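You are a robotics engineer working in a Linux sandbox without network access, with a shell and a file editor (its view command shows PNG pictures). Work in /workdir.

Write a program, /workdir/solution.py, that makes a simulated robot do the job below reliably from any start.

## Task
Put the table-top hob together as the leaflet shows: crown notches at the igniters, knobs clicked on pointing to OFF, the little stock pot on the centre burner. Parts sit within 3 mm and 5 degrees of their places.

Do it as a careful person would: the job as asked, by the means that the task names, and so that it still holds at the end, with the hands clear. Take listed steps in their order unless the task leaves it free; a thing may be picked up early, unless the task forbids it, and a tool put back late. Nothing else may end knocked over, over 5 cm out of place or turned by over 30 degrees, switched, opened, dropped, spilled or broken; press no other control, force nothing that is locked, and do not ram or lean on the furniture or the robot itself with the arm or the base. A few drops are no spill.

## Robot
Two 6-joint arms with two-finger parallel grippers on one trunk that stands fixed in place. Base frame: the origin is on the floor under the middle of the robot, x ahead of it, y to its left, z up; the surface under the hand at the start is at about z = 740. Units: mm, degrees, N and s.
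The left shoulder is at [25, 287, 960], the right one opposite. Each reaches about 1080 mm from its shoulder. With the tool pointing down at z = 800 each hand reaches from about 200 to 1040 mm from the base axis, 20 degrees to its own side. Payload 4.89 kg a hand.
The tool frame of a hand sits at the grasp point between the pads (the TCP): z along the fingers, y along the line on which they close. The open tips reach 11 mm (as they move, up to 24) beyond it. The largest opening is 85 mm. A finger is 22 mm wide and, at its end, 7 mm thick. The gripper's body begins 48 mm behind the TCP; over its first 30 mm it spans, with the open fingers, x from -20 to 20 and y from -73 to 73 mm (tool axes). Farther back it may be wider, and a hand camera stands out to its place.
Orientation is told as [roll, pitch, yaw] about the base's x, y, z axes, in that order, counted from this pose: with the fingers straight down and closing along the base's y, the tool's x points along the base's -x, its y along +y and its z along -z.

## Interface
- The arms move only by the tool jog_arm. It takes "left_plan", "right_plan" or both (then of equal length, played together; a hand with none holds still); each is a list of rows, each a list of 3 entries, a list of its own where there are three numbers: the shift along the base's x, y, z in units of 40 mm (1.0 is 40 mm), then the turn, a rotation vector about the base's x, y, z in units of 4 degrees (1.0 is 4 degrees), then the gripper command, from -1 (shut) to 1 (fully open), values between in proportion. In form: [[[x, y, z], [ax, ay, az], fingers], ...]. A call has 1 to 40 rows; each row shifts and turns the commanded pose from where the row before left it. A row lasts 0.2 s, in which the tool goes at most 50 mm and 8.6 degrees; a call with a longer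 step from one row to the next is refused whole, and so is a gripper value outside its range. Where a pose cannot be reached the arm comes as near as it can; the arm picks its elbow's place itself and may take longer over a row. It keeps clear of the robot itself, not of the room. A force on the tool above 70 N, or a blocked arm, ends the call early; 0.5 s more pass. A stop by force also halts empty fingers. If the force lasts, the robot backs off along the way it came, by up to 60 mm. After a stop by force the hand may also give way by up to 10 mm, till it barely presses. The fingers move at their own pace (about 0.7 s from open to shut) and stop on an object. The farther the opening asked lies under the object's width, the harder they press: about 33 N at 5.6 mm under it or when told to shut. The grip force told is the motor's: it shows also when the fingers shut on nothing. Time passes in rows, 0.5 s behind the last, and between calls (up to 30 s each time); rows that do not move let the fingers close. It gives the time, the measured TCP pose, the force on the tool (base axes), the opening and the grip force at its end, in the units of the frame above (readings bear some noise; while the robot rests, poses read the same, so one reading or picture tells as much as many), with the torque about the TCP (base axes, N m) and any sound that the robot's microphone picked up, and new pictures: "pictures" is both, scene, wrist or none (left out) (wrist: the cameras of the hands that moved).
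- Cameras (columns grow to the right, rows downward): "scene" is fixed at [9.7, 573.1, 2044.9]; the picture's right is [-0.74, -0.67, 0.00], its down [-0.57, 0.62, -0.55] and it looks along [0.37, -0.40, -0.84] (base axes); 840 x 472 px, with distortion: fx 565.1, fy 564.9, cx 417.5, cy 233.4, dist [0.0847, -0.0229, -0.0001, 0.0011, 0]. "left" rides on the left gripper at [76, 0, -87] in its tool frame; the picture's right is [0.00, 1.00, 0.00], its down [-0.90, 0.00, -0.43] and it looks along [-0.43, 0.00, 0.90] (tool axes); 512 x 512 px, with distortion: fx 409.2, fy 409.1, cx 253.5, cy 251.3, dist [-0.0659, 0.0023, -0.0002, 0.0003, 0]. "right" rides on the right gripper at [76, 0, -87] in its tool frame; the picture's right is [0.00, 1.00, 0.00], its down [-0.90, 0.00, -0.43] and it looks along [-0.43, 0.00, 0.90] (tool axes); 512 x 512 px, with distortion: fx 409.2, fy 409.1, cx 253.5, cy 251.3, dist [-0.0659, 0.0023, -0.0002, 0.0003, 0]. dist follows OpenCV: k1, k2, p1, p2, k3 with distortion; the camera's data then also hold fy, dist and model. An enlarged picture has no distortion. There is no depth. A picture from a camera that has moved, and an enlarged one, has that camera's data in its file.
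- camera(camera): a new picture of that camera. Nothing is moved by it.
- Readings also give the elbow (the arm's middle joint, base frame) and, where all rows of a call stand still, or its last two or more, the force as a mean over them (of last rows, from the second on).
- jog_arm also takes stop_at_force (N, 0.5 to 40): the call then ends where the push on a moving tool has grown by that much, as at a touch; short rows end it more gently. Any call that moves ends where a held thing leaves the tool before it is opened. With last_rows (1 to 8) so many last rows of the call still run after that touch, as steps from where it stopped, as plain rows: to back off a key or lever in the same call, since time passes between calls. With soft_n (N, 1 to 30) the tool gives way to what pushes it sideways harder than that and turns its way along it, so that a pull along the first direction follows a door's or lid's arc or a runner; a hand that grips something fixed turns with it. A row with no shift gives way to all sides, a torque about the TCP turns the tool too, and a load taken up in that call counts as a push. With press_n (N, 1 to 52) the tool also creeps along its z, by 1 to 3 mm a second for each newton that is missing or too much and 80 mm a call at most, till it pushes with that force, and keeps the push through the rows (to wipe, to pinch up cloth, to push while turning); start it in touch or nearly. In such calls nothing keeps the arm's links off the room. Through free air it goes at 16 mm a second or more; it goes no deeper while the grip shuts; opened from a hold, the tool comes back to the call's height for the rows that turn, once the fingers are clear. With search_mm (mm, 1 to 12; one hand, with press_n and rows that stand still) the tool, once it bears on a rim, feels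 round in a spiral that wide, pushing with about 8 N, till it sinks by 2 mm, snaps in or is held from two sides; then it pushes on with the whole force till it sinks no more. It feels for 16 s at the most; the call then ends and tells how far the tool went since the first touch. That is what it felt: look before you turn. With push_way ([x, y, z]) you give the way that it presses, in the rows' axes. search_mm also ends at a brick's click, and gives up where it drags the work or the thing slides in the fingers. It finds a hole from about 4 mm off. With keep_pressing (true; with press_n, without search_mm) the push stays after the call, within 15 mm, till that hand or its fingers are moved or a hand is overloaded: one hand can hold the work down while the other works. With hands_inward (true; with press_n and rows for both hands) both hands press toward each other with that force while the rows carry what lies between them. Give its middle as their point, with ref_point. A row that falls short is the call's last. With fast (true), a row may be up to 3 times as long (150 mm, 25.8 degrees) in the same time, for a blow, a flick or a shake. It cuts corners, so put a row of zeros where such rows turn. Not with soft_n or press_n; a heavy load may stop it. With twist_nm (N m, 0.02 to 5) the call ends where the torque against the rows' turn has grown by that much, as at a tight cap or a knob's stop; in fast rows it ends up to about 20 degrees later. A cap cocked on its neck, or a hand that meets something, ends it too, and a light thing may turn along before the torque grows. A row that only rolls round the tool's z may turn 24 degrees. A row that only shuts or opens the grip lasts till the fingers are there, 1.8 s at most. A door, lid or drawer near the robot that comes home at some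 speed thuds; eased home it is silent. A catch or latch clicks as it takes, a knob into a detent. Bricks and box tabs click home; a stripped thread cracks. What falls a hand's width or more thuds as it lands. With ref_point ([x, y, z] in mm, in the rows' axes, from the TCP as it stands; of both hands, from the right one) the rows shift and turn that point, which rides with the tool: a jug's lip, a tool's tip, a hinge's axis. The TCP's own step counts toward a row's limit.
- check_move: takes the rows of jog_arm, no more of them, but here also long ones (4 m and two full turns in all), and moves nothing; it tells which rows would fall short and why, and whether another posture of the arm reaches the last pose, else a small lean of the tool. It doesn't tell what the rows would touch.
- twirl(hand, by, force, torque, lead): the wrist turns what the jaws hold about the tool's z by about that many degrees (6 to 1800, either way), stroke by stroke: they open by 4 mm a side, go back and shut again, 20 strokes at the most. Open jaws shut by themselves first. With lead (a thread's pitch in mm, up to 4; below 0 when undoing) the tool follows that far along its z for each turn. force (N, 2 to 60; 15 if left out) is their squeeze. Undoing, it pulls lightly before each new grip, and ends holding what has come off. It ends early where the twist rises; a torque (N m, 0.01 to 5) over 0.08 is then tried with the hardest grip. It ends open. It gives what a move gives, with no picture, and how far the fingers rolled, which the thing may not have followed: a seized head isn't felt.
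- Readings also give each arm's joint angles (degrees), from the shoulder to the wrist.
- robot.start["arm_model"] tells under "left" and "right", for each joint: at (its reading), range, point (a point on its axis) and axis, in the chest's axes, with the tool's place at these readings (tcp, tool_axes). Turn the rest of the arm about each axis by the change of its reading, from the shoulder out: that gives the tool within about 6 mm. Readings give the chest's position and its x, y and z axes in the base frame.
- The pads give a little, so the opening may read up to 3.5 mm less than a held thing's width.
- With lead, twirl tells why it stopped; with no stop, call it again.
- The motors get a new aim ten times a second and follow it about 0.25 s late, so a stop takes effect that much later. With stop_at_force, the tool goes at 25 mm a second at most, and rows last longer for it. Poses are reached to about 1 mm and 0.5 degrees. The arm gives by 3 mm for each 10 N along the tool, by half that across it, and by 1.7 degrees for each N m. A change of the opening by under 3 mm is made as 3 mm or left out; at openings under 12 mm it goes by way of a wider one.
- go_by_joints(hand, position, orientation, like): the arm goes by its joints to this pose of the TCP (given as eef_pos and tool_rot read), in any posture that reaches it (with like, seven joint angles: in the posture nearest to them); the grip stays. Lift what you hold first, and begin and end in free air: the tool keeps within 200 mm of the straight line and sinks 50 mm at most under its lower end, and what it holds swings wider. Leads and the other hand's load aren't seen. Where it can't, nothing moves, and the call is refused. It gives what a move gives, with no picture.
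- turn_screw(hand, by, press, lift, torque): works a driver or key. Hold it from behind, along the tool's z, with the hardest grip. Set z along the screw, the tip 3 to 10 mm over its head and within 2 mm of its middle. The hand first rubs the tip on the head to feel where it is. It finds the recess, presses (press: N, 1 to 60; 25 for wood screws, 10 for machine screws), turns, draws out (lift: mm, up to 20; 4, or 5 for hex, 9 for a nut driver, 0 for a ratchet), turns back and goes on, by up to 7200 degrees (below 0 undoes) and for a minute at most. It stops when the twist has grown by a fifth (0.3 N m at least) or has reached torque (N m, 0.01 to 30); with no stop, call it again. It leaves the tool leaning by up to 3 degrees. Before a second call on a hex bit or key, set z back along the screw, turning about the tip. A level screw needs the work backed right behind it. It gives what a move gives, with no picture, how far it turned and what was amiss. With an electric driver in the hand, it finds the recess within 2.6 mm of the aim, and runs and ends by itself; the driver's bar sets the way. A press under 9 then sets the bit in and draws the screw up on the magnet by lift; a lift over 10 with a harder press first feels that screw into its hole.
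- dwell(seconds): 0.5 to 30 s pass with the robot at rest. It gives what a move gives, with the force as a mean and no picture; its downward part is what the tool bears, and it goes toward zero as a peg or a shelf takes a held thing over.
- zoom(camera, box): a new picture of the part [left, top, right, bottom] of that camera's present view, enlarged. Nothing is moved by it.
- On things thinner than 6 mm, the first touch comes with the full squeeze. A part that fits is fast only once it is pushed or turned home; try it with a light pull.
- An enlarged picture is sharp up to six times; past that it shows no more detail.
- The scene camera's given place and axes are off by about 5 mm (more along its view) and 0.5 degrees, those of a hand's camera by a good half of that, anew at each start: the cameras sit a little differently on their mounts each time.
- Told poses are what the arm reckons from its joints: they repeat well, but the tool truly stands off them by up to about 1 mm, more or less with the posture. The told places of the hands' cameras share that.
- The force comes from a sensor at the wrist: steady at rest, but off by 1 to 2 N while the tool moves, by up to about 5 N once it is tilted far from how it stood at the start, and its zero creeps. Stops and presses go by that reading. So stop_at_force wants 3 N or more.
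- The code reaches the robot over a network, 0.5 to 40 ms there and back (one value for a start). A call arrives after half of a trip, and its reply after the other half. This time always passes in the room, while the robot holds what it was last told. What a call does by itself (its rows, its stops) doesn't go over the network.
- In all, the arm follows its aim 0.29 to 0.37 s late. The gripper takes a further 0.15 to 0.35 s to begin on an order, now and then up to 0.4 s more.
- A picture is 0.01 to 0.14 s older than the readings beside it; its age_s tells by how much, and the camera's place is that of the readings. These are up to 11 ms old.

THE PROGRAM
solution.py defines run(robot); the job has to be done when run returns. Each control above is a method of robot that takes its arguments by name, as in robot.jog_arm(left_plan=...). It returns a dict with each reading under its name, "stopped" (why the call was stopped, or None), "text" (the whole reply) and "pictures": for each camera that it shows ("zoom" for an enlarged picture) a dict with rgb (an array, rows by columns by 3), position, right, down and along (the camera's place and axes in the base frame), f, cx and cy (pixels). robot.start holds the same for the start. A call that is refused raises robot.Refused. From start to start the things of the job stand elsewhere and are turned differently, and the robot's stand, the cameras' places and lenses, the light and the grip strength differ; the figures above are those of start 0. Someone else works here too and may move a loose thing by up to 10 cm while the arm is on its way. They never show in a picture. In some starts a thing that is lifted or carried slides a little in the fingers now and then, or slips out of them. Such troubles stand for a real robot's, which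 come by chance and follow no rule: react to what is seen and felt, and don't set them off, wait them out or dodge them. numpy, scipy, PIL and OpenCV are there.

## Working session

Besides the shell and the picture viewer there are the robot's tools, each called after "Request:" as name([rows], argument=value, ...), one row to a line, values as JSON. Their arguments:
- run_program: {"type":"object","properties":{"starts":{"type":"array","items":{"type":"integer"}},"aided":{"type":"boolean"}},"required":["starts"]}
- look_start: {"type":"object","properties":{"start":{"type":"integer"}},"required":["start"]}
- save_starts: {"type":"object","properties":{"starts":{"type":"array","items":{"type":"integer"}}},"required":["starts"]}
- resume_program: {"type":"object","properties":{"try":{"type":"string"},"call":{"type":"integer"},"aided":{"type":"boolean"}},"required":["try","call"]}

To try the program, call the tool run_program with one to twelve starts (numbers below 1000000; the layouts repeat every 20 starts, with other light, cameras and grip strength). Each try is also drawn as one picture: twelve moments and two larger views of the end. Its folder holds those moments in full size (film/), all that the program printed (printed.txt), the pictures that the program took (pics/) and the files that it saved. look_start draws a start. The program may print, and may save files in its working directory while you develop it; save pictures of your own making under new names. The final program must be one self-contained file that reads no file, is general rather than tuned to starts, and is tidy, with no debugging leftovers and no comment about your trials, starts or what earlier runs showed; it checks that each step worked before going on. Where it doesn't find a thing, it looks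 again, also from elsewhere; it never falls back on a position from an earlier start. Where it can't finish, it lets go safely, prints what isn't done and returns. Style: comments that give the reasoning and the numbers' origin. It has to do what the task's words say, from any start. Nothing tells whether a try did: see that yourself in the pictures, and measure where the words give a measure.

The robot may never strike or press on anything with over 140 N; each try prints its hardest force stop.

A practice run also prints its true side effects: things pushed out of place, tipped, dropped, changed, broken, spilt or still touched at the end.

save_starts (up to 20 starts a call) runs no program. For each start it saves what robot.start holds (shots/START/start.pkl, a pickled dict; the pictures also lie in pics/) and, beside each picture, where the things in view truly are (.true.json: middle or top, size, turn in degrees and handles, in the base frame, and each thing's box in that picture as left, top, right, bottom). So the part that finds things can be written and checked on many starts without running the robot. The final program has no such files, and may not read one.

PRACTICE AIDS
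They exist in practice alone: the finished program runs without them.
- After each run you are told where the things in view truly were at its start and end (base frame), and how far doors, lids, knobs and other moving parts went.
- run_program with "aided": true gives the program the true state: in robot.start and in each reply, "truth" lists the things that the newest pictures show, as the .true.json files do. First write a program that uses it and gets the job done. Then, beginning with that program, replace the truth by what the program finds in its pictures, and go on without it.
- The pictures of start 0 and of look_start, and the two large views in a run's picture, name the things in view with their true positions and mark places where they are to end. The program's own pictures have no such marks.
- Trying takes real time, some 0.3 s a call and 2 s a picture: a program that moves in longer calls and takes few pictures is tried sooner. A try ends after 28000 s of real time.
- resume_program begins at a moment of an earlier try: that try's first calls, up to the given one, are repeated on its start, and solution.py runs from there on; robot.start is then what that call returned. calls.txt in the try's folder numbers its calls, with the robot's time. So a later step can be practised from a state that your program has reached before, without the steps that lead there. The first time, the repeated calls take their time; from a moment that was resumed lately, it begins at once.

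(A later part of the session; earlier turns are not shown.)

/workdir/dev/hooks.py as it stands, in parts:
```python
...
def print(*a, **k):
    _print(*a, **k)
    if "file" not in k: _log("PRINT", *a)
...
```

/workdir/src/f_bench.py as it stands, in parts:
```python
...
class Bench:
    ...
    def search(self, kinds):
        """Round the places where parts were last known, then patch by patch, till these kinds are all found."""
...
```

Request:
run_program(starts=[86,95,92,85,80,81,84,87,91,96,97,99])

```text
start 86: the program ran to its end; ended at 2159 s after 777 calls; force stops 0; side effects: hob knob small on the floor; picture: runs/029_start86/film.png
truly, at the start (base frame, mm): table-top hob middle [705.0, 120.0, 781.0], turned -90.0 degrees; small burner crown middle [760.0, -307.0, 758.0], turned -20.0 degrees; small burner cover middle [845.0, -213.0, 755.0], turned -90.0 degrees; medium burner crown middle [760.0, -213.0, 758.0], turned 140.0 degrees; medium burner cover middle [845.0, -307.0, 755.0], turned -90.0 degrees; big burner crown middle [627.0, 490.0, 758.0], turned 70.0 degrees; ring burner cover middle [763.0, 490.0, 755.0], turned -90.0 degrees; inner burner crown middle [857.0, 535.0, 758.0], turned -90.0 degrees; inner burner cover middle [857.0, 450.0, 755.0], turned -90.0 degrees; side grate middle [975.0, 317.0, 771.0], turned -90.0 degrees; ringed centre grate middle [975.0, -55.0, 771.0], turned -90.0 degrees; side grate middle [975.0, 142.0, 771.0], turned -90.0 degrees; knob bezel middle [657.0, -424.0, 744.0], turned -33.0 degrees; knob bezel middle [672.0, -208.0, 753.0], turned -15.0 degrees; knob bezel middle [673.0, -329.0, 753.0], turned -90.0 degrees; little stock pot middle [1005.0, -293.0, 803.0], turned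 -90.0 degrees
truly, at the end (base frame, mm): table-top hob middle [705.0, 120.0, 781.0], turned -90.0 degrees; small burner crown middle [738.0, 287.0, 816.0], turned -90.0 degrees; small burner cover middle [738.0, 287.0, 826.0], turned -90.0 degrees; medium burner crown middle [739.0, -47.0, 816.0], turned -90.0 degrees; medium burner cover middle [739.0, -47.0, 826.0], turned -75.0 degrees; big burner crown middle [738.0, 119.0, 816.0], turned -90.0 degrees; ring burner cover middle [738.0, 119.0, 826.0], turned -105.0 degrees; inner burner crown middle [739.0, 120.0, 821.0], turned -90.0 degrees; inner burner cover middle [738.0, 120.0, 831.0], turned -90.0 degrees; side grate middle [737.0, 288.0, 825.0], turned -90.0 degrees; ringed centre grate middle [739.0, 119.0, 825.0], turned -90.0 degrees; side grate middle [738.0, -48.0, 825.0], turned -90.0 degrees; knob bezel middle [594.0, 120.0, 807.0], turned -18.0 degrees; knob bezel middle [593.0, -47.0, 807.0], turned -14.0 degrees; knob bezel middle [593.0, 287.0, 807.0], turned -60.0 degrees; little stock pot middle [1005.0, -293.0, 803.0], turned -90.0 degrees
right knob: stopped in row 10 (left hand): the held thing left the tool; the commanded pose is now the measured one
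right knob: it is nowhere to be seen
Not done: right knob, pot
t 2158 cpu 873

start 95: the program ran to its end; ended at 1760 s after 799 calls; force stops 0; side effects: none; picture: runs/029_start95/film.png
truly, at the start (base frame, mm): table-top hob middle [655.0, 70.0, 781.0], turned -90.0 degrees; small burner crown middle [710.0, -357.0, 758.0], turned -20.0 degrees; small burner cover middle [587.0, -330.0, 755.0], turned -137.0 degrees; medium burner crown middle [710.0, -263.0, 758.0], turned 140.0 degrees; medium burner cover middle [795.0, -357.0, 755.0], turned -90.0 degrees; big burner crown middle [552.0, 450.0, 758.0], turned -144.0 degrees; ring burner cover middle [713.0, 440.0, 755.0], turned -90.0 degrees; inner burner crown middle [807.0, 485.0, 758.0], turned -90.0 degrees; inner burner cover middle [913.0, 436.0, 746.0], turned 6.0 degrees; side grate middle [925.0, 267.0, 771.0], turned -90.0 degrees; ringed centre grate middle [925.0, -105.0, 771.0], turned -90.0 degrees; side grate middle [925.0, 92.0, 771.0], turned -90.0 degrees; knob bezel middle [830.0, -479.0, 744.0], turned 156.0 degrees; knob bezel middle [536.0, -461.0, 744.0], turned 27.0 degrees; knob bezel middle [758.0, -486.0, 744.0], turned 90.0 degrees; little stock pot middle [957.0, -346.0, 803.0], turned -88.0 degrees
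truly, at the end (base frame, mm): table-top hob middle [655.0, 70.0, 781.0], turned -90.0 degrees; small burner crown middle [688.0, 237.0, 816.0], turned -90.0 degrees; small burner cover middle [687.0, 237.0, 826.0], turned -122.0 degrees; medium burner crown middle [687.0, -97.0, 816.0], turned -90.0 degrees; medium burner cover middle [687.0, -96.0, 826.0], turned -90.0 degrees; big burner crown middle [688.0, 71.0, 816.0], turned -90.0 degrees; ring burner cover middle [688.0, 71.0, 826.0], turned -105.0 degrees; inner burner crown middle [688.0, 71.0, 821.0], turned -116.0 degrees; side grate middle [687.0, 238.0, 825.0], turned -90.0 degrees; ringed centre grate middle [689.0, 70.0, 825.0], turned -90.0 degrees; side grate middle [688.0, -97.0, 825.0], turned -90.0 degrees; knob bezel middle [543.0, 71.0, 807.0], turned -174.0 degrees; knob bezel middle [543.0, 237.0, 807.0], turned 42.0 degrees; knob bezel middle [543.0, -97.0, 807.0], turned 113.0 degrees; little stock pot middle [688.0, 70.0, 911.0], turned -90.0 degrees; brass control knob middle [543.0, 70.0, 827.0], turned -90.0 degrees
big crown: stopped in row 7 (left hand): the held thing left the tool; the commanded pose is now the measured one
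small crown: it sits askew
left grate: it slipped out
right grate: it slipped out
right grate: it slipped out
right grate: it slipped out
right grate: it slipped out
right grate: it slipped out
right grate: it slipped out
right grate: it slipped out
right grate: it slipped out
left bezel: stopped in row 9 (right hand): the held thing left the tool; the commanded pose is now the measured one
The hob is put together.
t 1760 cpu 357

start 92: the program ran to its end; ended at 1358 s after 641 calls; force stops 0; side effects: none; picture: runs/029_start92/film.png
truly, at the start (base frame, mm): table-top hob middle [655.0, 170.0, 781.0], turned -90.0 degrees; small burner crown middle [710.0, -257.0, 758.0], turned -20.0 degrees; small burner cover middle [644.0, -366.0, 746.0], turned -125.0 degrees; medium burner crown middle [710.0, -163.0, 758.0], turned 140.0 degrees; medium burner cover middle [795.0, -257.0, 755.0], turned -90.0 degrees; big burner crown middle [577.0, 540.0, 758.0], turned 70.0 degrees; ring burner cover middle [713.0, 540.0, 755.0], turned -90.0 degrees; inner burner crown middle [807.0, 585.0, 758.0], turned -90.0 degrees; inner burner cover middle [807.0, 500.0, 755.0], turned -90.0 degrees; side grate middle [960.0, 528.0, 767.0], turned 12.0 degrees; ringed centre grate middle [925.0, -5.0, 771.0], turned -90.0 degrees; side grate middle [925.0, 192.0, 771.0], turned -90.0 degrees; knob bezel middle [530.0, -395.0, 744.0], turned 52.0 degrees; knob bezel middle [633.0, -243.0, 753.0], turned -176.0 degrees; knob bezel middle [784.0, -325.0, 749.0], turned 7.0 degrees; little stock pot middle [967.0, -257.0, 803.0], turned -97.0 degrees
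truly, at the end (base frame, mm): table-top hob middle [655.0, 170.0, 781.0], turned -90.0 degrees; small burner crown middle [688.0, 337.0, 816.0], turned -90.0 degrees; small burner cover middle [688.0, 336.0, 826.0], turned -125.0 degrees; medium burner crown middle [688.0, 3.0, 816.0], turned -91.0 degrees; medium burner cover middle [688.0, 3.0, 826.0], turned -89.0 degrees; big burner crown middle [688.0, 170.0, 816.0], turned -90.0 degrees; ring burner cover middle [688.0, 170.0, 826.0], turned -121.0 degrees; inner burner crown middle [688.0, 171.0, 821.0], turned -90.0 degrees; side grate middle [687.0, 337.0, 825.0], turned 90.0 degrees; ringed centre grate middle [689.0, 170.0, 825.0], turned -90.0 degrees; side grate middle [687.0, 4.0, 825.0], turned -89.0 degrees; knob bezel middle [543.0, 170.0, 807.0], turned 73.0 degrees; knob bezel middle [543.0, 337.0, 807.0], turned -146.0 degrees; knob bezel middle [543.0, 3.0, 807.0], turned -53.0 degrees; little stock pot middle [689.0, 171.0, 911.0], turned -90.0 degrees; brass control knob middle [543.0, 170.0, 827.0], turned -90.0 degrees
left grate: it slipped out
right grate: it slipped out
pot: it doesn't sink into its seat
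The hob is put together.
t 1358 cpu 248

start 85: the program ran to its end; ended at 1278 s after 625 calls; force stops 0; side effects: none; picture: runs/029_start85/film.png
truly, at the start (base frame, mm): table-top hob middle [555.0, 70.0, 781.0], turned -90.0 degrees; small burner crown middle [610.0, -357.0, 758.0], turned -20.0 degrees; small burner cover middle [657.0, -457.0, 746.0], turned -2.0 degrees; medium burner crown middle [610.0, -263.0, 758.0], turned 140.0 degrees; medium burner cover middle [559.0, -491.0, 746.0], turned 20.0 degrees; big burner crown middle [470.0, 464.0, 758.0], turned 166.0 degrees; ring burner cover middle [613.0, 440.0, 755.0], turned -90.0 degrees; inner burner crown middle [707.0, 485.0, 758.0], turned -90.0 degrees; inner burner cover middle [707.0, 400.0, 755.0], turned -90.0 degrees; side grate middle [825.0, 267.0, 771.0], turned -90.0 degrees; ringed centre grate middle [825.0, -105.0, 771.0], turned -90.0 degrees; side grate middle [825.0, 92.0, 771.0], turned -90.0 degrees; knob bezel middle [523.0, -241.0, 753.0], turned -90.0 degrees; knob bezel middle [523.0, -310.0, 753.0], turned -90.0 degrees; knob bezel middle [523.0, -379.0, 753.0], turned -90.0 degrees; little stock pot middle [842.0, -348.0, 803.0], turned -93.0 degrees
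truly, at the end (base frame, mm): table-top hob middle [555.0, 70.0, 781.0], turned -90.0 degrees; small burner cover middle [588.0, 236.0, 826.0], turned -3.0 degrees; medium burner crown middle [588.0, -98.0, 816.0], turned -90.0 degrees; medium burner cover middle [588.0, -97.0, 826.0], turned 20.0 degrees; big burner crown middle [588.0, 70.0, 816.0], turned -90.0 degrees; ring burner cover middle [588.0, 70.0, 826.0], turned -90.0 degrees; inner burner crown middle [588.0, 70.0, 821.0], turned -105.0 degrees; inner burner cover middle [588.0, 70.0, 831.0], turned -105.0 degrees; side grate middle [589.0, -97.0, 825.0], turned -90.0 degrees; ringed centre grate middle [588.0, 70.0, 825.0], turned -90.0 degrees; side grate middle [588.0, 237.0, 825.0], turned -90.0 degrees; knob bezel middle [443.0, 71.0, 807.0], turned -105.0 degrees; knob bezel middle [443.0, -97.0, 807.0], turned -87.0 degrees; knob bezel middle [443.0, 238.0, 807.0], turned -75.0 degrees; little stock pot middle [589.0, 71.0, 911.0], turned -90.0 degrees; brass control knob middle [443.0, 70.0, 827.0], turned -90.0 degrees
left grate: it slipped out
right grate: it slipped out
middle bezel: the grip isn't of the right width
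The hob is put together.
t 1278 cpu 182

start 80: the program ran to its end; ended at 1320 s after 627 calls; force stops 0; side effects: none; picture: runs/029_start80/film.png
truly, at the start (base frame, mm): table-top hob middle [555.0, 20.0, 781.0], turned -90.0 degrees; small burner crown middle [668.0, -424.0, 758.0], turned 157.0 degrees; small burner cover middle [695.0, -313.0, 755.0], turned -90.0 degrees; medium burner crown middle [610.0, -313.0, 758.0], turned 140.0 degrees; medium burner cover middle [507.0, -533.0, 746.0], turned -50.0 degrees; big burner crown middle [479.0, 398.0, 758.0], turned 68.0 degrees; ring burner cover middle [615.0, 394.0, 755.0], turned -92.0 degrees; inner burner crown middle [710.0, 436.0, 758.0], turned -92.0 degrees; inner burner cover middle [865.0, 373.0, 746.0], turned -109.0 degrees; side grate middle [825.0, 217.0, 771.0], turned -90.0 degrees; ringed centre grate middle [825.0, -155.0, 771.0], turned -90.0 degrees; side grate middle [825.0, 42.0, 771.0], turned -90.0 degrees; knob bezel middle [523.0, -291.0, 753.0], turned -90.0 degrees; knob bezel middle [630.0, -535.0, 744.0], turned 173.0 degrees; knob bezel middle [398.0, -289.0, 750.0], turned -7.0 degrees; little stock pot middle [880.0, -408.0, 803.0], turned -93.0 degrees
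truly, at the end (base frame, mm): table-top hob middle [555.0, 20.0, 781.0], turned -90.0 degrees; small burner crown middle [588.0, 187.0, 816.0], turned -90.0 degrees; small burner cover middle [589.0, 186.0, 826.0], turned -75.0 degrees; medium burner crown middle [588.0, -147.0, 816.0], turned -90.0 degrees; medium burner cover middle [588.0, -147.0, 826.0], turned -34.0 degrees; big burner crown middle [588.0, 20.0, 816.0], turned -90.0 degrees; ring burner cover middle [588.0, 21.0, 826.0], turned -121.0 degrees; inner burner crown middle [588.0, 20.0, 821.0], turned -106.0 degrees; inner burner cover middle [589.0, 21.0, 831.0], turned -109.0 degrees; side grate middle [587.0, 187.0, 825.0], turned -90.0 degrees; ringed centre grate middle [588.0, 21.0, 825.0], turned -90.0 degrees; side grate middle [588.0, -146.0, 825.0], turned -90.0 degrees; knob bezel middle [443.0, 187.0, 807.0], turned -75.0 degrees; little stock pot middle [589.0, 20.0, 911.0], turned -90.0 degrees; brass control knob middle [443.0, 187.0, 827.0], turned -90.0 degrees
left grate: it slipped out
right grate: it slipped out
right grate: it slipped out
middle knob: the grip isn't of the right width
The hob is put together.
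t 1320 cpu 225

start 81: the program ran to its end; ended at 1434 s after 667 calls; force stops 0; side effects: none; picture: runs/029_start81/film.png
truly, at the start (base frame, mm): table-top hob middle [555.0, 70.0, 781.0], turned -90.0 degrees; small burner crown middle [612.0, -409.0, 758.0], turned -173.0 degrees; small burner cover middle [695.0, -263.0, 755.0], turned -90.0 degrees; medium burner crown middle [610.0, -263.0, 758.0], turned 140.0 degrees; medium burner cover middle [734.0, -488.0, 746.0], turned -15.0 degrees; big burner crown middle [445.0, 447.0, 758.0], turned -176.0 degrees; ring burner cover middle [613.0, 440.0, 755.0], turned -90.0 degrees; inner burner crown middle [707.0, 485.0, 758.0], turned -90.0 degrees; inner burner cover middle [785.0, 589.0, 746.0], turned -94.0 degrees; side grate middle [825.0, 267.0, 771.0], turned -90.0 degrees; ringed centre grate middle [825.0, -105.0, 771.0], turned -90.0 degrees; side grate middle [825.0, 92.0, 771.0], turned -90.0 degrees; knob bezel middle [523.0, -241.0, 753.0], turned -90.0 degrees; knob bezel middle [523.0, -310.0, 753.0], turned -90.0 degrees; knob bezel middle [411.0, -380.0, 753.0], turned 84.0 degrees; little stock pot middle [878.0, -361.0, 803.0], turned -98.0 degrees
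truly, at the end (base frame, mm): table-top hob middle [555.0, 70.0, 781.0], turned -90.0 degrees; small burner cover middle [588.0, 237.0, 826.0], turned -90.0 degrees; medium burner crown middle [588.0, -97.0, 816.0], turned -90.0 degrees; medium burner cover middle [588.0, -97.0, 826.0], turned -16.0 degrees; big burner crown middle [589.0, 70.0, 816.0], turned -89.0 degrees; ring burner cover middle [589.0, 70.0, 826.0], turned -90.0 degrees; inner burner crown middle [588.0, 70.0, 821.0], turned -90.0 degrees; side grate middle [588.0, -97.0, 825.0], turned -90.0 degrees; ringed centre grate middle [589.0, 71.0, 825.0], turned -90.0 degrees; side grate middle [588.0, 236.0, 825.0], turned -90.0 degrees; knob bezel middle [443.0, 236.0, 807.0], turned -84.0 degrees; knob bezel middle [443.0, 70.0, 807.0], turned 77.0 degrees; little stock pot middle [589.0, 70.0, 911.0], turned -89.0 degrees; brass control knob middle [443.0, 70.0, 827.0], turned -90.0 degrees; brass control knob middle [443.0, 237.0, 827.0], turned -90.0 degrees
left grate: it slipped out
right grate: it slipped out
left knob: stopped in row 36 (right hand): the held thing left the tool; the commanded pose is now the measured one
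right knob: it isn't where it was
The hob is put together.
t 1434 cpu 262

start 84: the program ran to its end; ended at 2085 s after 858 calls; force stops 0; side effects: none; picture: runs/029_start84/film.png
truly, at the start (base frame, mm): table-top hob middle [605.0, 170.0, 781.0], turned -90.0 degrees; small burner crown middle [719.0, -348.0, 749.0], turned 109.0 degrees; small burner cover middle [748.0, -176.0, 755.0], turned 11.0 degrees; medium burner crown middle [660.0, -163.0, 758.0], turned 140.0 degrees; medium burner cover middle [745.0, -257.0, 755.0], turned -90.0 degrees; big burner crown middle [480.0, 546.0, 758.0], turned -164.0 degrees; ring burner cover middle [663.0, 540.0, 755.0], turned -90.0 degrees; inner burner crown middle [757.0, 585.0, 758.0], turned -90.0 degrees; inner burner cover middle [562.0, 680.0, 746.0], turned -24.0 degrees; side grate middle [875.0, 367.0, 771.0], turned -90.0 degrees; ringed centre grate middle [875.0, -5.0, 771.0], turned -90.0 degrees; side grate middle [875.0, 192.0, 771.0], turned -90.0 degrees; knob bezel middle [573.0, -141.0, 753.0], turned -90.0 degrees; knob bezel middle [654.0, -261.0, 753.0], turned 76.0 degrees; knob bezel middle [631.0, -341.0, 744.0], turned 157.0 degrees; little stock pot middle [915.0, -240.0, 803.0], turned -89.0 degrees
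truly, at the end (base frame, mm): table-top hob middle [605.0, 170.0, 781.0], turned -90.0 degrees; small burner crown middle [638.0, 337.0, 816.0], turned -90.0 degrees; small burner cover middle [638.0, 337.0, 826.0], turned 41.0 degrees; medium burner crown middle [638.0, 3.0, 816.0], turned -90.0 degrees; medium burner cover middle [638.0, 3.0, 826.0], turned -90.0 degrees; big burner crown middle [639.0, 169.0, 816.0], turned -88.0 degrees; ring burner cover middle [639.0, 170.0, 826.0], turned -121.0 degrees; inner burner crown middle [638.0, 170.0, 821.0], turned -134.0 degrees; side grate middle [638.0, 337.0, 825.0], turned -90.0 degrees; ringed centre grate middle [639.0, 170.0, 825.0], turned -90.0 degrees; side grate middle [637.0, 3.0, 825.0], turned -90.0 degrees; knob bezel middle [493.0, 4.0, 807.0], turned -105.0 degrees; knob bezel middle [493.0, 337.0, 807.0], turned 106.0 degrees; knob bezel middle [493.0, 171.0, 807.0], turned 142.0 degrees; little stock pot middle [638.0, 170.0, 911.0], turned -91.0 degrees; brass control knob middle [493.0, 337.0, 827.0], turned -90.0 degrees
inner crown: it isn't where it was
left grate: it slipped out
left grate: it slipped out
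right grate: it slipped out
middle knob: it isn't where it was
left knob: it isn't where it was
The hob is put together.
t 2085 cpu 638

start 87: the program ran to its end; ended at 1265 s after 624 calls; force stops 0; side effects: none; picture: runs/029_start87/film.png
truly, at the start (base frame, mm): table-top hob middle [605.0, -30.0, 781.0], turned -90.0 degrees; small burner crown middle [658.0, -480.0, 758.0], turned -44.0 degrees; small burner cover middle [745.0, -363.0, 755.0], turned -90.0 degrees; medium burner crown middle [660.0, -363.0, 758.0], turned 140.0 degrees; medium burner cover middle [751.0, -488.0, 755.0], turned -54.0 degrees; big burner crown middle [482.0, 360.0, 758.0], turned -165.0 degrees; ring burner cover middle [663.0, 340.0, 755.0], turned -90.0 degrees; inner burner crown middle [757.0, 385.0, 758.0], turned -90.0 degrees; inner burner cover middle [955.0, 333.0, 746.0], turned -135.0 degrees; side grate middle [875.0, 167.0, 771.0], turned -90.0 degrees; ringed centre grate middle [875.0, -205.0, 771.0], turned -90.0 degrees; side grate middle [875.0, -8.0, 771.0], turned -90.0 degrees; knob bezel middle [573.0, -341.0, 753.0], turned -90.0 degrees; knob bezel middle [599.0, -582.0, 744.0], turned -10.0 degrees; knob bezel middle [511.0, -583.0, 744.0], turned -10.0 degrees; little stock pot middle [925.0, -453.0, 803.0], turned -90.0 degrees
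truly, at the end (base frame, mm): table-top hob middle [605.0, -30.0, 781.0], turned -90.0 degrees; small burner crown middle [639.0, 138.0, 816.0], turned -90.0 degrees; small burner cover middle [639.0, 138.0, 826.0], turned -60.0 degrees; medium burner crown middle [638.0, -198.0, 816.0], turned -90.0 degrees; medium burner cover middle [639.0, -197.0, 826.0], turned -54.0 degrees; ring burner cover middle [638.0, -30.0, 826.0], turned -120.0 degrees; inner burner crown middle [638.0, -30.0, 821.0], turned -106.0 degrees; side grate middle [637.0, 137.0, 825.0], turned -90.0 degrees; ringed centre grate middle [639.0, -30.0, 825.0], turned -90.0 degrees; side grate middle [637.0, -197.0, 825.0], turned -90.0 degrees; knob bezel middle [493.0, -196.0, 807.0], turned -105.0 degrees; knob bezel middle [494.0, -30.0, 807.0], turned 21.0 degrees; knob bezel middle [494.0, 137.0, 807.0], turned 20.0 degrees; little stock pot middle [639.0, -30.0, 911.0], turned -90.0 degrees; brass control knob middle [493.0, -30.0, 827.0], turned -90.0 degrees; brass control knob middle [493.0, 137.0, 827.0], turned -90.0 degrees
left grate: it slipped out
right grate: it slipped out
right grate: it slipped out
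The hob is put together.
t 1265 cpu 196

start 91: the program ran to its end; ended at 1579 s after 728 calls; force stops 0; side effects: none; picture: runs/029_start91/film.png
truly, at the start (base frame, mm): table-top hob middle [655.0, 170.0, 781.0], turned -90.0 degrees; small burner crown middle [694.0, -259.0, 758.0], turned 72.0 degrees; small burner cover middle [810.0, -145.0, 755.0], turned 17.0 degrees; medium burner crown middle [710.0, -163.0, 758.0], turned 140.0 degrees; medium burner cover middle [795.0, -257.0, 755.0], turned -90.0 degrees; big burner crown middle [548.0, 529.0, 758.0], turned -133.0 degrees; ring burner cover middle [713.0, 540.0, 755.0], turned -90.0 degrees; inner burner crown middle [807.0, 585.0, 758.0], turned -90.0 degrees; inner burner cover middle [904.0, 549.0, 746.0], turned 135.0 degrees; side grate middle [925.0, 367.0, 771.0], turned -90.0 degrees; ringed centre grate middle [925.0, -5.0, 771.0], turned -90.0 degrees; side grate middle [925.0, 192.0, 771.0], turned -90.0 degrees; knob bezel middle [623.0, -141.0, 753.0], turned -90.0 degrees; knob bezel middle [585.0, -297.0, 753.0], turned 10.0 degrees; knob bezel middle [770.0, -371.0, 744.0], turned 137.0 degrees; little stock pot middle [954.0, -256.0, 803.0], turned -94.0 degrees
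truly, at the end (base frame, mm): table-top hob middle [655.0, 170.0, 781.0], turned -90.0 degrees; small burner crown middle [688.0, 337.0, 816.0], turned -90.0 degrees; small burner cover middle [689.0, 336.0, 826.0], turned 32.0 degrees; medium burner crown middle [688.0, 3.0, 816.0], turned -90.0 degrees; medium burner cover middle [688.0, 3.0, 826.0], turned -89.0 degrees; big burner crown middle [689.0, 169.0, 816.0], turned -90.0 degrees; ring burner cover middle [689.0, 169.0, 826.0], turned -103.0 degrees; inner burner crown middle [688.0, 169.0, 821.0], turned -102.0 degrees; inner burner cover middle [688.0, 169.0, 831.0], turned 120.0 degrees; side grate middle [687.0, 337.0, 825.0], turned -90.0 degrees; ringed centre grate middle [688.0, 170.0, 825.0], turned -90.0 degrees; side grate middle [687.0, 3.0, 825.0], turned -90.0 degrees; knob bezel middle [543.0, 337.0, 807.0], turned -30.0 degrees; knob bezel middle [543.0, 3.0, 807.0], turned 10.0 degrees; knob bezel middle [543.0, 170.0, 807.0], turned 152.0 degrees; little stock pot middle [689.0, 170.0, 911.0], turned -90.0 degrees
middle grate: it doesn't sink into its seat
middle grate: it doesn't sink into its seat
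left grate: it slipped out
right grate: it slipped out
right knob: it isn't where it was
The hob is put together.
t 1579 cpu 285

start 96: the program ran to its end; ended at 1129 s after 553 calls; force stops 0; side effects: none; picture: runs/029_start96/film.png
truly, at the start (base frame, mm): table-top hob middle [555.0, 20.0, 781.0], turned -90.0 degrees; small burner crown middle [610.0, -407.0, 758.0], turned -20.0 degrees; small burner cover middle [700.0, -342.0, 755.0], turned 71.0 degrees; medium burner crown middle [610.0, -313.0, 758.0], turned 140.0 degrees; medium burner cover middle [704.0, -428.0, 755.0], turned -6.0 degrees; big burner crown middle [472.0, 354.0, 758.0], turned 173.0 degrees; ring burner cover middle [613.0, 390.0, 755.0], turned -90.0 degrees; inner burner crown middle [707.0, 435.0, 758.0], turned -90.0 degrees; inner burner cover middle [863.0, 431.0, 746.0], turned -25.0 degrees; side grate middle [825.0, 217.0, 771.0], turned -90.0 degrees; ringed centre grate middle [825.0, -155.0, 771.0], turned -90.0 degrees; side grate middle [825.0, 42.0, 771.0], turned -90.0 degrees; knob bezel middle [523.0, -291.0, 753.0], turned -90.0 degrees; knob bezel middle [635.0, -533.0, 744.0], turned -45.0 degrees; knob bezel middle [513.0, -439.0, 753.0], turned -14.0 degrees; little stock pot middle [879.0, -399.0, 803.0], turned -97.0 degrees
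truly, at the end (base frame, mm): table-top hob middle [555.0, 20.0, 781.0], turned -90.0 degrees; small burner crown middle [588.0, 187.0, 816.0], turned -90.0 degrees; small burner cover middle [588.0, 187.0, 826.0], turned 86.0 degrees; medium burner crown middle [588.0, -146.0, 816.0], turned -90.0 degrees; medium burner cover middle [588.0, -146.0, 826.0], turned 9.0 degrees; big burner crown middle [588.0, 20.0, 816.0], turned -90.0 degrees; ring burner cover middle [588.0, 20.0, 826.0], turned -105.0 degrees; inner burner crown middle [589.0, 21.0, 821.0], turned -90.0 degrees; inner burner cover middle [588.0, 21.0, 831.0], turned -25.0 degrees; side grate middle [588.0, 188.0, 825.0], turned -90.0 degrees; ringed centre grate middle [588.0, 20.0, 825.0], turned -90.0 degrees; side grate middle [589.0, -146.0, 825.0], turned -90.0 degrees; knob bezel middle [443.0, -147.0, 807.0], turned -75.0 degrees; knob bezel middle [443.0, 20.0, 807.0], turned -15.0 degrees; knob bezel middle [443.0, 188.0, 807.0], turned 31.0 degrees; little stock pot middle [589.0, 20.0, 911.0], turned -90.0 degrees
The hob is put together.
t 1128 cpu 130

start 97: the program ran to its end; ended at 1422 s after 680 calls; force stops 0; side effects: none; picture: runs/029_start97/film.png
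truly, at the start (base frame, mm): table-top hob middle [555.0, 70.0, 781.0], turned -90.0 degrees; small burner crown middle [610.0, -357.0, 758.0], turned -20.0 degrees; small burner cover middle [701.0, -255.0, 755.0], turned -4.0 degrees; medium burner crown middle [610.0, -263.0, 758.0], turned 140.0 degrees; medium burner cover middle [695.0, -357.0, 755.0], turned -90.0 degrees; big burner crown middle [461.0, 450.0, 758.0], turned -120.0 degrees; ring burner cover middle [613.0, 440.0, 755.0], turned -90.0 degrees; inner burner crown middle [707.0, 485.0, 758.0], turned -90.0 degrees; inner burner cover middle [801.0, 443.0, 746.0], turned 121.0 degrees; side grate middle [825.0, 267.0, 771.0], turned -90.0 degrees; ringed centre grate middle [825.0, -105.0, 771.0], turned -90.0 degrees; side grate middle [825.0, 92.0, 771.0], turned -90.0 degrees; knob bezel middle [520.0, -233.0, 753.0], turned -2.0 degrees; knob bezel middle [523.0, -310.0, 753.0], turned -90.0 degrees; knob bezel middle [694.0, -471.0, 744.0], turned 17.0 degrees; little stock pot middle [871.0, -366.0, 803.0], turned -70.0 degrees
truly, at the end (base frame, mm): table-top hob middle [555.0, 70.0, 781.0], turned -90.0 degrees; small burner crown middle [587.0, 237.0, 816.0], turned -90.0 degrees; small burner cover middle [587.0, 237.0, 826.0], turned 19.0 degrees; medium burner crown middle [588.0, -97.0, 816.0], turned -90.0 degrees; medium burner cover middle [588.0, -97.0, 826.0], turned -90.0 degrees; big burner crown middle [588.0, 70.0, 816.0], turned -90.0 degrees; ring burner cover middle [589.0, 69.0, 826.0], turned -91.0 degrees; inner burner crown middle [588.0, 70.0, 821.0], turned -105.0 degrees; inner burner cover middle [588.0, 70.0, 831.0], turned 120.0 degrees; side grate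 middle [588.0, -96.0, 825.0], turned -90.0 degrees; ringed centre grate middle [589.0, 70.0, 825.0], turned -90.0 degrees; side grate middle [588.0, 238.0, 825.0], turned -90.0 degrees; knob bezel middle [443.0, -97.0, 807.0], turned 27.0 degrees; knob bezel middle [443.0, 237.0, 807.0], turned -75.0 degrees; knob bezel middle [443.0, 70.0, 807.0], turned 17.0 degrees; little stock pot middle [588.0, 70.0, 911.0], turned -90.0 degrees
big crown: stopped in row 7 (left hand): the held thing left the tool; the commanded pose is now the measured one
inner cover: stopped in row 7 (left hand): the held thing left the tool; the commanded pose is now the measured one
left grate: it slipped out
left grate: stopped in row 21 (left hand): the held thing left the tool; the commanded pose is now the measured one
left grate: the grip isn't of the right width
right grate: it slipped out
The hob is put together.
t 1422 cpu 230

start 99: the program ran to its end; ended at 1227 s after 617 calls; force stops 0; side effects: none; picture: runs/029_start99/film.png
truly, at the start (base frame, mm): table-top hob middle [655.0, 20.0, 781.0], turned -90.0 degrees; small burner crown middle [710.0, -407.0, 758.0], turned -20.0 degrees; small burner cover middle [817.0, -501.0, 746.0], turned -90.0 degrees; medium burner crown middle [710.0, -313.0, 758.0], turned 140.0 degrees; medium burner cover middle [795.0, -407.0, 755.0], turned -90.0 degrees; big burner crown middle [536.0, 368.0, 758.0], turned -42.0 degrees; ring burner cover middle [713.0, 390.0, 755.0], turned -90.0 degrees; inner burner crown middle [807.0, 435.0, 758.0], turned -90.0 degrees; inner burner cover middle [1039.0, 371.0, 746.0], turned -159.0 degrees; side grate middle [925.0, 217.0, 771.0], turned -90.0 degrees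; ringed centre grate middle [925.0, -155.0, 771.0], turned -90.0 degrees; side grate middle [925.0, 42.0, 771.0], turned -90.0 degrees; knob bezel middle [623.0, -291.0, 753.0], turned -90.0 degrees; knob bezel middle [799.0, -321.0, 753.0], turned -152.0 degrees; knob bezel middle [559.0, -526.0, 744.0], turned -112.0 degrees; little stock pot middle [972.0, -413.0, 803.0], turned -89.0 degrees
truly, at the end (base frame, mm): table-top hob middle [655.0, 20.0, 781.0], turned -90.0 degrees; small burner crown middle [688.0, 187.0, 816.0], turned -90.0 degrees; small burner cover middle [688.0, 187.0, 826.0], turned -90.0 degrees; medium burner crown middle [688.0, -147.0, 816.0], turned -90.0 degrees; medium burner cover middle [688.0, -147.0, 826.0], turned -90.0 degrees; big burner crown middle [688.0, 20.0, 816.0], turned -90.0 degrees; ring burner cover middle [688.0, 20.0, 826.0], turned -105.0 degrees; inner burner cover middle [688.0, 20.0, 831.0], turned -174.0 degrees; side grate middle [687.0, 186.0, 825.0], turned -90.0 degrees; ringed centre grate middle [688.0, 21.0, 825.0], turned -90.0 degrees; side grate middle [687.0, -147.0, 825.0], turned -90.0 degrees; knob bezel middle [543.0, -147.0, 807.0], turned -75.0 degrees; knob bezel middle [543.0, 187.0, 807.0], turned -137.0 degrees; knob bezel middle [543.0, 20.0, 807.0], turned -96.0 degrees; little stock pot middle [688.0, 21.0, 911.0], turned -90.0 degrees; brass control knob middle [543.0, 20.0, 827.0], turned -90.0 degrees
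small cover: the grip isn't of the right width
left grate: it slipped out
The hob is put together.
t 1227 cpu 161
```

```bash
cd /workdir && grep -n -E "PLAN (left|right) grate" -A22 runs/029_start85/log.txt | grep -v -E "cand|refine" | cut -c1-260 | head -70
```

```text
355:[366 656s] PLAN left grate -> left grate left [236.53 197.91 -52.45] y0.3 t0.2 grip [ 0.   57.11 44.22] y0.0 t19.3 turn 0 merit 19.8 cpu 0.5
356-[368 663s]   fit take [368] [236.05 197.35 -52.58] y0.2 t0.3 d [-0.48 -0.56 -0.13] [ 0.3  0.2 -0.1] s0.86
357-[369 667s]   jog left 13 {'stop_at_force': 6} [235.66 259.55   4.81] y-0.1 t19.2 F [0.2, -0.5, -0.1] w 53.2 g 0.1 []
358-[370 669s]   jog left 7 {'stop_at_force': 6} [235.81 253.64  -7.69] y0.4 t19.2 F [0.2, -0.3, -0.4] w 53.2 g 0.0 []
359-[371 671s]   jog left 2 {} [235.91 253.44  -6.79] y0.2 t18.1 F [-0.4, -1.8, 2.9] w 42.0 g 35.8 []
360-[373 674s]   jog left 2 {} [235.51 253.86  21.91] y0.3 t18.8 F [0.0, -0.1, -0.4] w 41.2 g 0.1 []
361-[374 677s] PRINT left grate: it slipped out
362-[374 677s] SURVEY [236. 197.  -1.] (150.0, 420, 0) ['side grate']
372-[383 691s]   FOUND side grate [235.96 195.37 -53.12] y2.0 t0.2 s0.75
373:[383 691s] PLAN left grate -> left grate left [237.21  22.09 -53.82] y0.3 t0.2 grip [66.2  -0.   48.43] y-90.0 t0.0 turn 0 merit 15.2 cpu 0.5
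374-[385 707s]   fit take [385] [236.91  21.67 -53.6 ] y0.6 t0.6 d [-0.31 -0.42  0.22] [ 0.2 -0.4  0.3] s0.77
375-[386 711s]   jog left 13 {'stop_at_force': 6} [302.93  22.36   9.28] y-89.5 t0.3 F [-0.4, 0.0, 0.4] w 75.2 g 0.0 []
376-[387 713s]   jog left 7 {'stop_at_force': 6} [302.68  22.05  -4.02] y-89.5 t0.8 F [-0.5, -0.1, -0.1] w 75.2 g 0.0 []
377-[388 715s]   jog left 2 {} [302.78  21.95  -4.02] y-89.5 t1.1 F [-2.9, 0.3, 2.2] w 63.6 g 36.3 []
378-[390 717s]   fit <genexpr> [390] [237.86  22.07 -22.31] y0.2 t0.5 d [1.   0.37 0.72] [-0.   0.7 -0.3] s0.82
379-[390 717s]   fit <genexpr> [390] [237.85  22.05 -22.49] y0.3 t0.3 d [-0.2   0.35  2.86] [-0.   2.5 -0.3] s0.83
380-[390 717s]   held [ -0.68 -65.79 -47.61] y89.8 t1.2 moved [-0.37  1.01  0.72] [-0.7 -0.1 -0.3]
381-[392 727s]   jog left 10 {'stop_at_force': 10} [ 63.57 167.61  76.81] y-89.6 t1.4 F [0.2, 0.1, -4.5] w 63.6 g 36.5 []
382-[393 727s]   fit <genexpr> [393] [ -1.36 167.76  27.39] y0.3 t0.5 d [-0.31 -0.15 -0.23] [-0.3 -0.2  0.2] s0.78
383-[393 727s]   fit <genexpr> [393] [ -1.31 167.71  27.17] y0.3 t0.6 d [-1.49 -0.19  1.86] [-0.3  1.6  0.2] s0.77
384-[393 727s]   held [ -0.54 -66.11 -47.83] y89.9 t0.9 moved [ 0.14 -0.32 -0.22] [ 0.2 -0.3  0.2]
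385-[394 727s]   fit sight_seat [394] [ -0.98 167.53   0.44] y0.2 t0.1 d [-0.02  0.02  0.27] [-0. -0. -0.] s0.66
386-[396 732s]   jog left 8 {'stop_at_force': 10} [ 64.67 166.11  77.21] y-89.6 t1.0 F [-0.2, 0.1, -4.4] w 63.6 g 36.8 []
387-[397 734s]   jog left 5 {'stop_at_force': 6} [ 64.2  167.41  69.11] y-89.6 t1.0 F [-0.3, -0.1, -5.0] w 63.6 g 36.6 []
388-[398 735s]   jog left 5 {'stop_at_force': 6} [ 64.03 168.    60.91] y-89.6 t1.0 F [-0.7, -0.2, -4.8] w 63.6 g 36.0 []
389-[398 735s]   goal [ 64.27 167.17  49.44] y-89.7 t1.0 now off [-0.21  0.83 11.47] [0.  0.  0.1]
390-[399 738s]   jog left 11 {'stop_at_force': 4} [ 64.37 166.6   49.11] y-89.6 t1.1 F [-0.5, -0.2, -3.1] w 63.6 g 36.7 ["stopped in row 10 (left hand): the force on the tool changed by as much as was asked; the commanded pose now lies on the row's line, as fa
391-[399 738s]   SUNK left grate off [ 0.09 -0.57 -0.33] [ 0.  -0.1  0.1]
392-[400 739s]   jog left 2 {} [ 64.37 166.6   49.11] y-89.6 t1.1 F [-0.1, -0.1, 0.8] w 70.0 g 0.0 []
394-[405 751s] RESULT left grate [ 0.54 -0.25  0.36] y-0.1 t0.1 s0.86 None
395:[405 751s] PLAN right grate -> right grate left [235.96 195.37 -53.12] y2.0 t0.2 grip [  0.   -57.11  44.22] y0.0 t19.3 turn 0 merit 19.3 cpu 0.4
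396-[407 758s]   fit take [407] [235.81 195.21 -53.02] y1.8 t0.3 d [-0.16 -0.15  0.1 ] [-0.2 -0.1 -0.3] s0.82
397-[408 761s]   jog left 13 {'stop_at_force': 6} [237.26 133.45   5.8 ] y2.1 t19.0 F [-0.2, 0.4, 0.7] w 53.2 g 0.1 []
398-[409 763s]   jog left 7 {'stop_at_force': 6} [237.6  138.44  -8.81] y1.6 t19.0 F [-0.6, 0.0, 0.7] w 53.2 g 0.1 []
399-[410 766s]   jog left 2 {} [237.5  137.84  -7.31] y1.8 t18.8 F [-1.7, 1.6, 3.7] w 42.0 g 35.4 []
400-[412 769s]   jog left 2 {} [237.31 138.36  20.89] y1.7 t19.2 F [-0.3, 0.7, 0.3] w 42.0 g 0.0 []
401-[413 771s] PRINT right grate: it slipped out
402-[413 771s] SURVEY [235. 196.  -3.] (150.0, 420, 0) ['side grate']
412-[422 787s]   FOUND side grate [235.83 199.14 -52.77] y2.4 t0.2 s0.76
413:[422 787s] PLAN right grate -> right grate left [235.83 199.14 -52.77] y2.4 t0.2 grip [66.2  -0.   48.43] y-90.0 t0.0 turn 0 merit 15.4 cpu 0.4
414-[424 802s]   fit take [424] [236.45 198.73 -52.78] y2.4 t0.4 d [ 0.6  -0.43 -0.01] [ 0.4 -0.1  0. ] s0.83
415-[425 805s]   jog left 13 {'stop_at_force': 6} [303.04 202.26  10.57] y-87.6 t0.3 F [0.2, -0.1, 0.6] w 74.8 g 0.1 []
416-[426 807s]   jog left 7 {'stop_at_force': 6} [302.39 200.45  -4.14] y-87.6 t0.7 F [-0.2, -0.3, 0.7] w 74.8 g 0.0 []
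417-[427 810s]   jog left 2 {} [302.49 200.55  -4.14] y-87.5 t1.0 F [-1.0, -0.2, 0.3] w 63.6 g 36.2 []
418-[429 812s]   fit <genexpr> [429] [237.09 198.74 -22.17] y2.4 t0.5 d [ 0.94 -0.36  0.05] [-0.2  0.2  0.1] s0.77
419-[429 812s]   fit <genexpr> [429] [239.99 198.24 -32.12] y2.5 t5.4 d [-0.15  0.23  0.88] [0.5 0.5 0.2] s0.53
420-[429 812s]   held [ -0.23 -65.85 -47.59] y90.0 t1.0 moved [0.37 0.94 0.04] [-0.2 -0.2  0.1]
421-[431 823s]   jog left 8 {'stop_at_force': 10} [  65.88 -166.98   88.53] y-89.9 t1.1 F [-0.1, -0.2, -4.7] w 63.6 g 36.2 []
422-[432 823s]   fit <genexpr> [432] [   0.89 -165.91   40.86] y0.1 t0.6 d [0.12 0.47 0.92] [ 0.4  0.1 -0. ] s0.81
423-[432 823s]   fit <genexpr> [432] [   0.94 -165.91   40.7 ] y0.1 t0.5 d [-1.    0.46  3.06] [ 0.4  2.  -0. ] s0.83
424-[432 823s]   held [ -0.71 -65.72 -46.67] y90.0 t0.9 moved [-0.48  0.13  0.92] [-0.1  0.4 -0. ]
425-[433 823s]   fit sight_seat [433] [   2.18 -167.14    0.1 ] y0.2 t0.1 d [ 1.69 -0.66  0.25] [-0. -0. -0.] s0.72
426-[435 828s]   jog left 10 {'stop_at_force': 10} [  66.82 -167.48   75.74] y-89.9 t1.2 F [0.4, -0.3, -4.5] w 63.6 g 36.5 []
427-[436 830s]   jog left 5 {'stop_at_force': 6} [  67.25 -167.79   67.04] y-89.9 t0.8 F [0.3, -0.6, -5.0] w 63.6 g 36.3 []
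428-[437 832s]   jog left 5 {'stop_at_force': 6} [  67.48 -167.59   59.74] y-89.4 t1.0 F [-0.1, 0.3, -4.8] w 63.6 g 36.1 []
429-[437 832s]   goal [  67.08 -167.6    47.91] y-89.8 t1.0 now off [ 0.44  0.   11.82] [0.3 0.1 0.3]
430-[438 833s]   jog left 11 {'stop_at_force': 4} [  67.39 -167.2    56.04] y-89.4 t1.1 F [-0.3, 0.1, -4.4] w 63.6 g 36.6 ["stopped in row 6 (left hand): the force on the tool changed by as much as was asked; the commanded pose now lies on the row's line, as f
431-[439 835s]   jog left 11 {'stop_at_force': 10, 'soft_n': 2} [  66.59 -167.4    55.74] y-89.4 t1.6 F [-0.9, 0.8, -1.4] w 63.6 g 36.2 ["stopped in row 6 (left hand): the force on the tool changed by as much as was asked; the commanded pose now lies on the ro
432-[440 835s]   fit <genexpr> [440] [   2.63 -166.55    6.54] y0.5 t0.8 d [ 0.45  0.66 -0.73] [ 0.  -0.1 -0.1] s0.90
433-[440 835s]   fit <genexpr> [440] [   6.58 -166.5    -4.83] y1.0 t8.4 d [ 0.13  0.33 -0.6 ] [ 1.  -1.2  0.4] s0.56
434-[440 835s]   held [ -1.37 -65.28 -47.41] y89.9 t0.8 moved [-0.66  0.44 -0.74] [ 0.1  0.  -0.1]
435-[442 839s]   jog left 11 {'stop_at_force': 4} [  69.69 -167.59   56.35] y-89.9 t0.9 F [-0.2, 0.2, -4.5] w 63.6 g 36.4 ["stopped in row 6 (left hand): the force on the tool changed by as much as was asked; the commanded pose now lies on the row's line, as f
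```

```bash
cd /workdir && grep -n -E "PLAN right knob" -A40 runs/029_start86/log.txt | grep -v -E "cand|refine" | cut -c1-260 | head -50; grep -E "PLAN.*(knob|bezel)" runs/029_start86/log.txt | cut -c1-220
```

```text
539:[555 1133s] PLAN right knob -> right knob left [-183.61 -298.92  -57.34] y23.0 t21.5 grip [ 0.   0.  43.8] y180.0 t0.0 turn 0 merit 18.9 cpu 0.2
540-[558 1147s]   fit take [558] [-183.3  -298.62  -56.99] y23.4 t21.5 d [0.51 0.12 0.21] [ 0.1 -0.1  0.4] s0.62
541-[559 1151s]   jog left 13 {'stop_at_force': 6} [-204.27 -298.72   -3.04] y-156.8 t21.4 F [0.4, -0.7, 0.4] w 21.3 g 0.0 []
542-[560 1153s]   jog left 7 {'stop_at_force': 6} [-199.75 -299.08  -16.24] y-156.4 t21.6 F [0.2, -0.3, 0.0] w 21.3 g 0.0 []
543-[561 1154s]   jog left 2 {} [-199.75 -298.98  -16.34] y-156.4 t21.6 F [0.0, -0.5, 0.3] w 10.1 g 23.7 []
544-[563 1156s]   fit <genexpr> [563] [-182.9  -298.79  -26.8 ] y23.6 t21.5 d [ 0.29 -0.45 -0.08] [-0.   0.   0.2] s0.71
545-[563 1156s]   fit <genexpr> [563] [-183.16 -298.51  -25.69] y23.8 t20.8 d [-0.44 -0.25  0.04] [0.4 0.6 0.4] s0.71
546-[563 1156s]   held [ -0.64   0.49 -43.93] y-180.0 t0.3 moved [-0.29  0.45 -0.08] [-0.  -0.   0.2]
547-[563 1156s]   route [array([-183., -299.,  -27.]), array([-156., -299.,  -27.]), array([-156., -167.,  -27.]), array([-156., -167.,   37.])]
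548-[564 1160s]   jog left 23 {} [-171.41 -289.09   80.13] y-158.8 t19.5 F [0.0, -1.0, 0.1] w 0.0 g 17.0 ['stopped in row 10 (left hand): the held thing left the tool; the commanded pose is now the measured one']
549-[565 1161s]   jog left 2 {} [-171.11 -288.59   79.93] y-158.8 t19.4 F [0.3, -0.9, 0.2] w 5.9 g 0.1 ['heard: thud, thud']
550-[566 1163s] PRINT right knob: stopped in row 10 (left hand): the held thing left the tool; the commanded pose is now the measured one
551-[566 1163s] SURVEY [-161. -289.   53.] (150.0, 420, 0) ['knob']
567-[576 1180s] SURVEY [ -0. 400. -54.] (220, 420, 0) ['knob']
[438 850s] PLAN middle bezel -> middle bezel right [ -80.75 -544.44  -64.33] y0.1 t0.2 grip [ 0.   0.  22.9] y0.0 t0.0 turn 15 merit 19.5 cpu 4.4
[461 904s] PLAN left bezel -> left bezel right [ -64.36 -448.81  -55.26] y0.2 t0.2 grip [ 0.   0.  22.9] y0.0 t0.0 turn 30 merit 14.6 cpu 3.7
[484 960s] PLAN right bezel -> right bezel left [ -65.39 -327.65  -55.06] y0.0 t0.2 grip [ 0.   0.  22.9] y-30.0 t0.0 turn 0 merit 14.4 cpu 2.8
[508 1016s] PLAN middle knob -> middle knob right [-137.55 -379.68  -55.3 ] y-74.9 t0.2 grip [ 0.   0.  43.8] y180.0 t0.0 turn 0 merit 18.4 cpu 0.4
[532 1071s] PLAN left knob -> left knob right [-118.48 -467.84  -55.39] y-85.0 t0.2 grip [ 0.   0.  43.8] y180.0 t0.0 turn 0 merit 18.4 cpu 0.2
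[555 1133s] PLAN right knob -> right knob left [-183.61 -298.92  -57.34] y23.0 t21.5 grip [ 0.   0.  43.8] y180.0 t0.0 turn 0 merit 18.9 cpu 0.2
```

```bash
cd /workdir && python3 - <<'E'
import re,glob
for d in sorted(glob.glob('runs/029_*')):
    L=open(d+'/log.txt').read().split('\n')
    out=[]
    for i,l in enumerate(L):
        m=re.search(r'PLAN (\w+) grate -> \w+ grate (\w+) .* grip \[(.*)\] y(\S+) t(\S+) turn',l)
        if m:
            res='?'; held=[]
            for l2 in L[i+1:]:
                if ' held ' in l2 and 'moved' in l2: held.append(re.search(r' t(\S+) moved',l2).group(1))
                if 'RESULT' in l2: res='ok' if l2.endswith('None') else 'bad'; break
                if 'PRINT' in l2: res=l2.split(': ',1)[1][:22]; break
            sinks=0
            for l2 in L[i+1:]:
                if 'RESULT' in l2 or 'PRINT' in l2: break
                sinks+= "'stop_at_force': 4}" in l2
            out.append(f"{m.group(1)[0]} y{float(m.group(4)):.0f} t{m.group(5)} {'/'.join(held)} s{sinks} {res}")
    print(d[-2:], ' | '.join(out))
E
```

```text
80 m y0 t13.9 12.6/12.6 s1 ok | l y0 t19.3  s0 it slipped out | l y-90 t0.0 0.7/0.6 s1 ok | r y0 t19.3  s0 it slipped out | r y0 t19.3  s0 it slipped out | r y-90 t0.0 0.5/0.3 s1 ok
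81 m y0 t13.9 12.9/13.0 s1 ok | l y0 t19.3  s0 it slipped out | l y-90 t0.0 1.1/1.2 s1 ok | r y0 t19.3  s0 it slipped out | r y-90 t0.0 0.5/0.7/0.8 s3 ok
84 m y0 t13.9 13.0/13.2 s1 ok | l y0 t19.3  s0 it slipped out | l y0 t19.3  s0 it slipped out | l y90 t0.0 0.8/0.8 s1 ok | r y0 t19.3  s0 it slipped out | r y-90 t0.0 0.6/0.4 s1 ok
85 m y0 t13.9 12.3/12.3 s1 ok | l y0 t19.3  s0 it slipped out | l y-90 t0.0 1.2/0.9 s1 ok | r y0 t19.3  s0 it slipped out | r y-90 t0.0 1.0/0.9/0.8 s3 ok
86 m y-2 t24.2 23.8/24.1 s1 ok | l y90 t0.0 0.0/0.2 s1 ok | r y-90 t0.0 0.3/0.2 s1 ok
87 m y0 t13.9 12.6/12.6 s1 ok | l y0 t19.3  s0 it slipped out | l y-90 t0.0 0.5/0.4 s1 ok | r y0 t19.3  s0 it slipped out | r y0 t19.3  s0 it slipped out | r y-90 t0.0 0.7/0.6 s1 ok
91 m y-1 t17.1 15.9/15.9/14.0 s6 it doesn't sink into i | m y1 t17.1 16.1/16.4/14.7 s6 it doesn't sink into i | m y-1 t17.1 16.2/16.1 s1 ok | l y0 t19.3  s0 it slipped out | l y90 t0.0 0.1/0.1 s1 ok | r y0 t19.3  s0 it slipped out | r y-90 t0.0 0.2/0.1 s1 ok
92 m y-1 t17.1 16.5/16.4 s1 ok | l y0 t19.3  s0 it slipped out | l y-90 t11.3 11.1/12.1 s1 ok | r y0 t19.3  s0 it slipped out | r y-90 t0.0 0.1/1.5 s1 ok
95 m y-2 t24.2 23.9/24.1 s1 ok | l y0 t19.3  s0 it slipped out | l y-90 t0.0 0.1/0.2 s1 ok | r y2 t21.7  s0 it slipped out | r y2 t21.7  s0 it slipped out | r y2 t21.7  s0 it slipped out | r y3 t27.5  s0 it slipped out | r y-177 t27.5  s0 it slipped out | r y3 t27.5  s0 it slipped out | r y2 t21.7  s0 it slipped out | r y2 t21.7  s0 it slipped out | r y-90 t0.0 0.3/0.3 s1 ok
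96 m y0 t13.9 13.1/13.1 s1 ok | l y0 t19.3 17.1/16.3 s1 ok | r y0 t19.3 16.2/16.2 s1 ok
97 m y0 t13.9 12.1/11.9 s1 ok | l y0 t19.3  s0 it slipped out | l y-90 t0.0 0.4 s0 stopped in row 21 (lef | l y0 t19.3  s0 the grip isn't of the  | l y90 t11.3 10.7/10.1 s1 ok | r y0 t19.3  s0 it slipped out | r y-90 t0.0 0.9/1.0 s1 ok
99 m y0 t13.9 11.6/11.4 s1 ok | l y180 t19.3  s0 it slipped out | l y-90 t0.0 0.1/0.1 s1 ok | r y-90 t0.0 0.3/0.4 s1 ok
```

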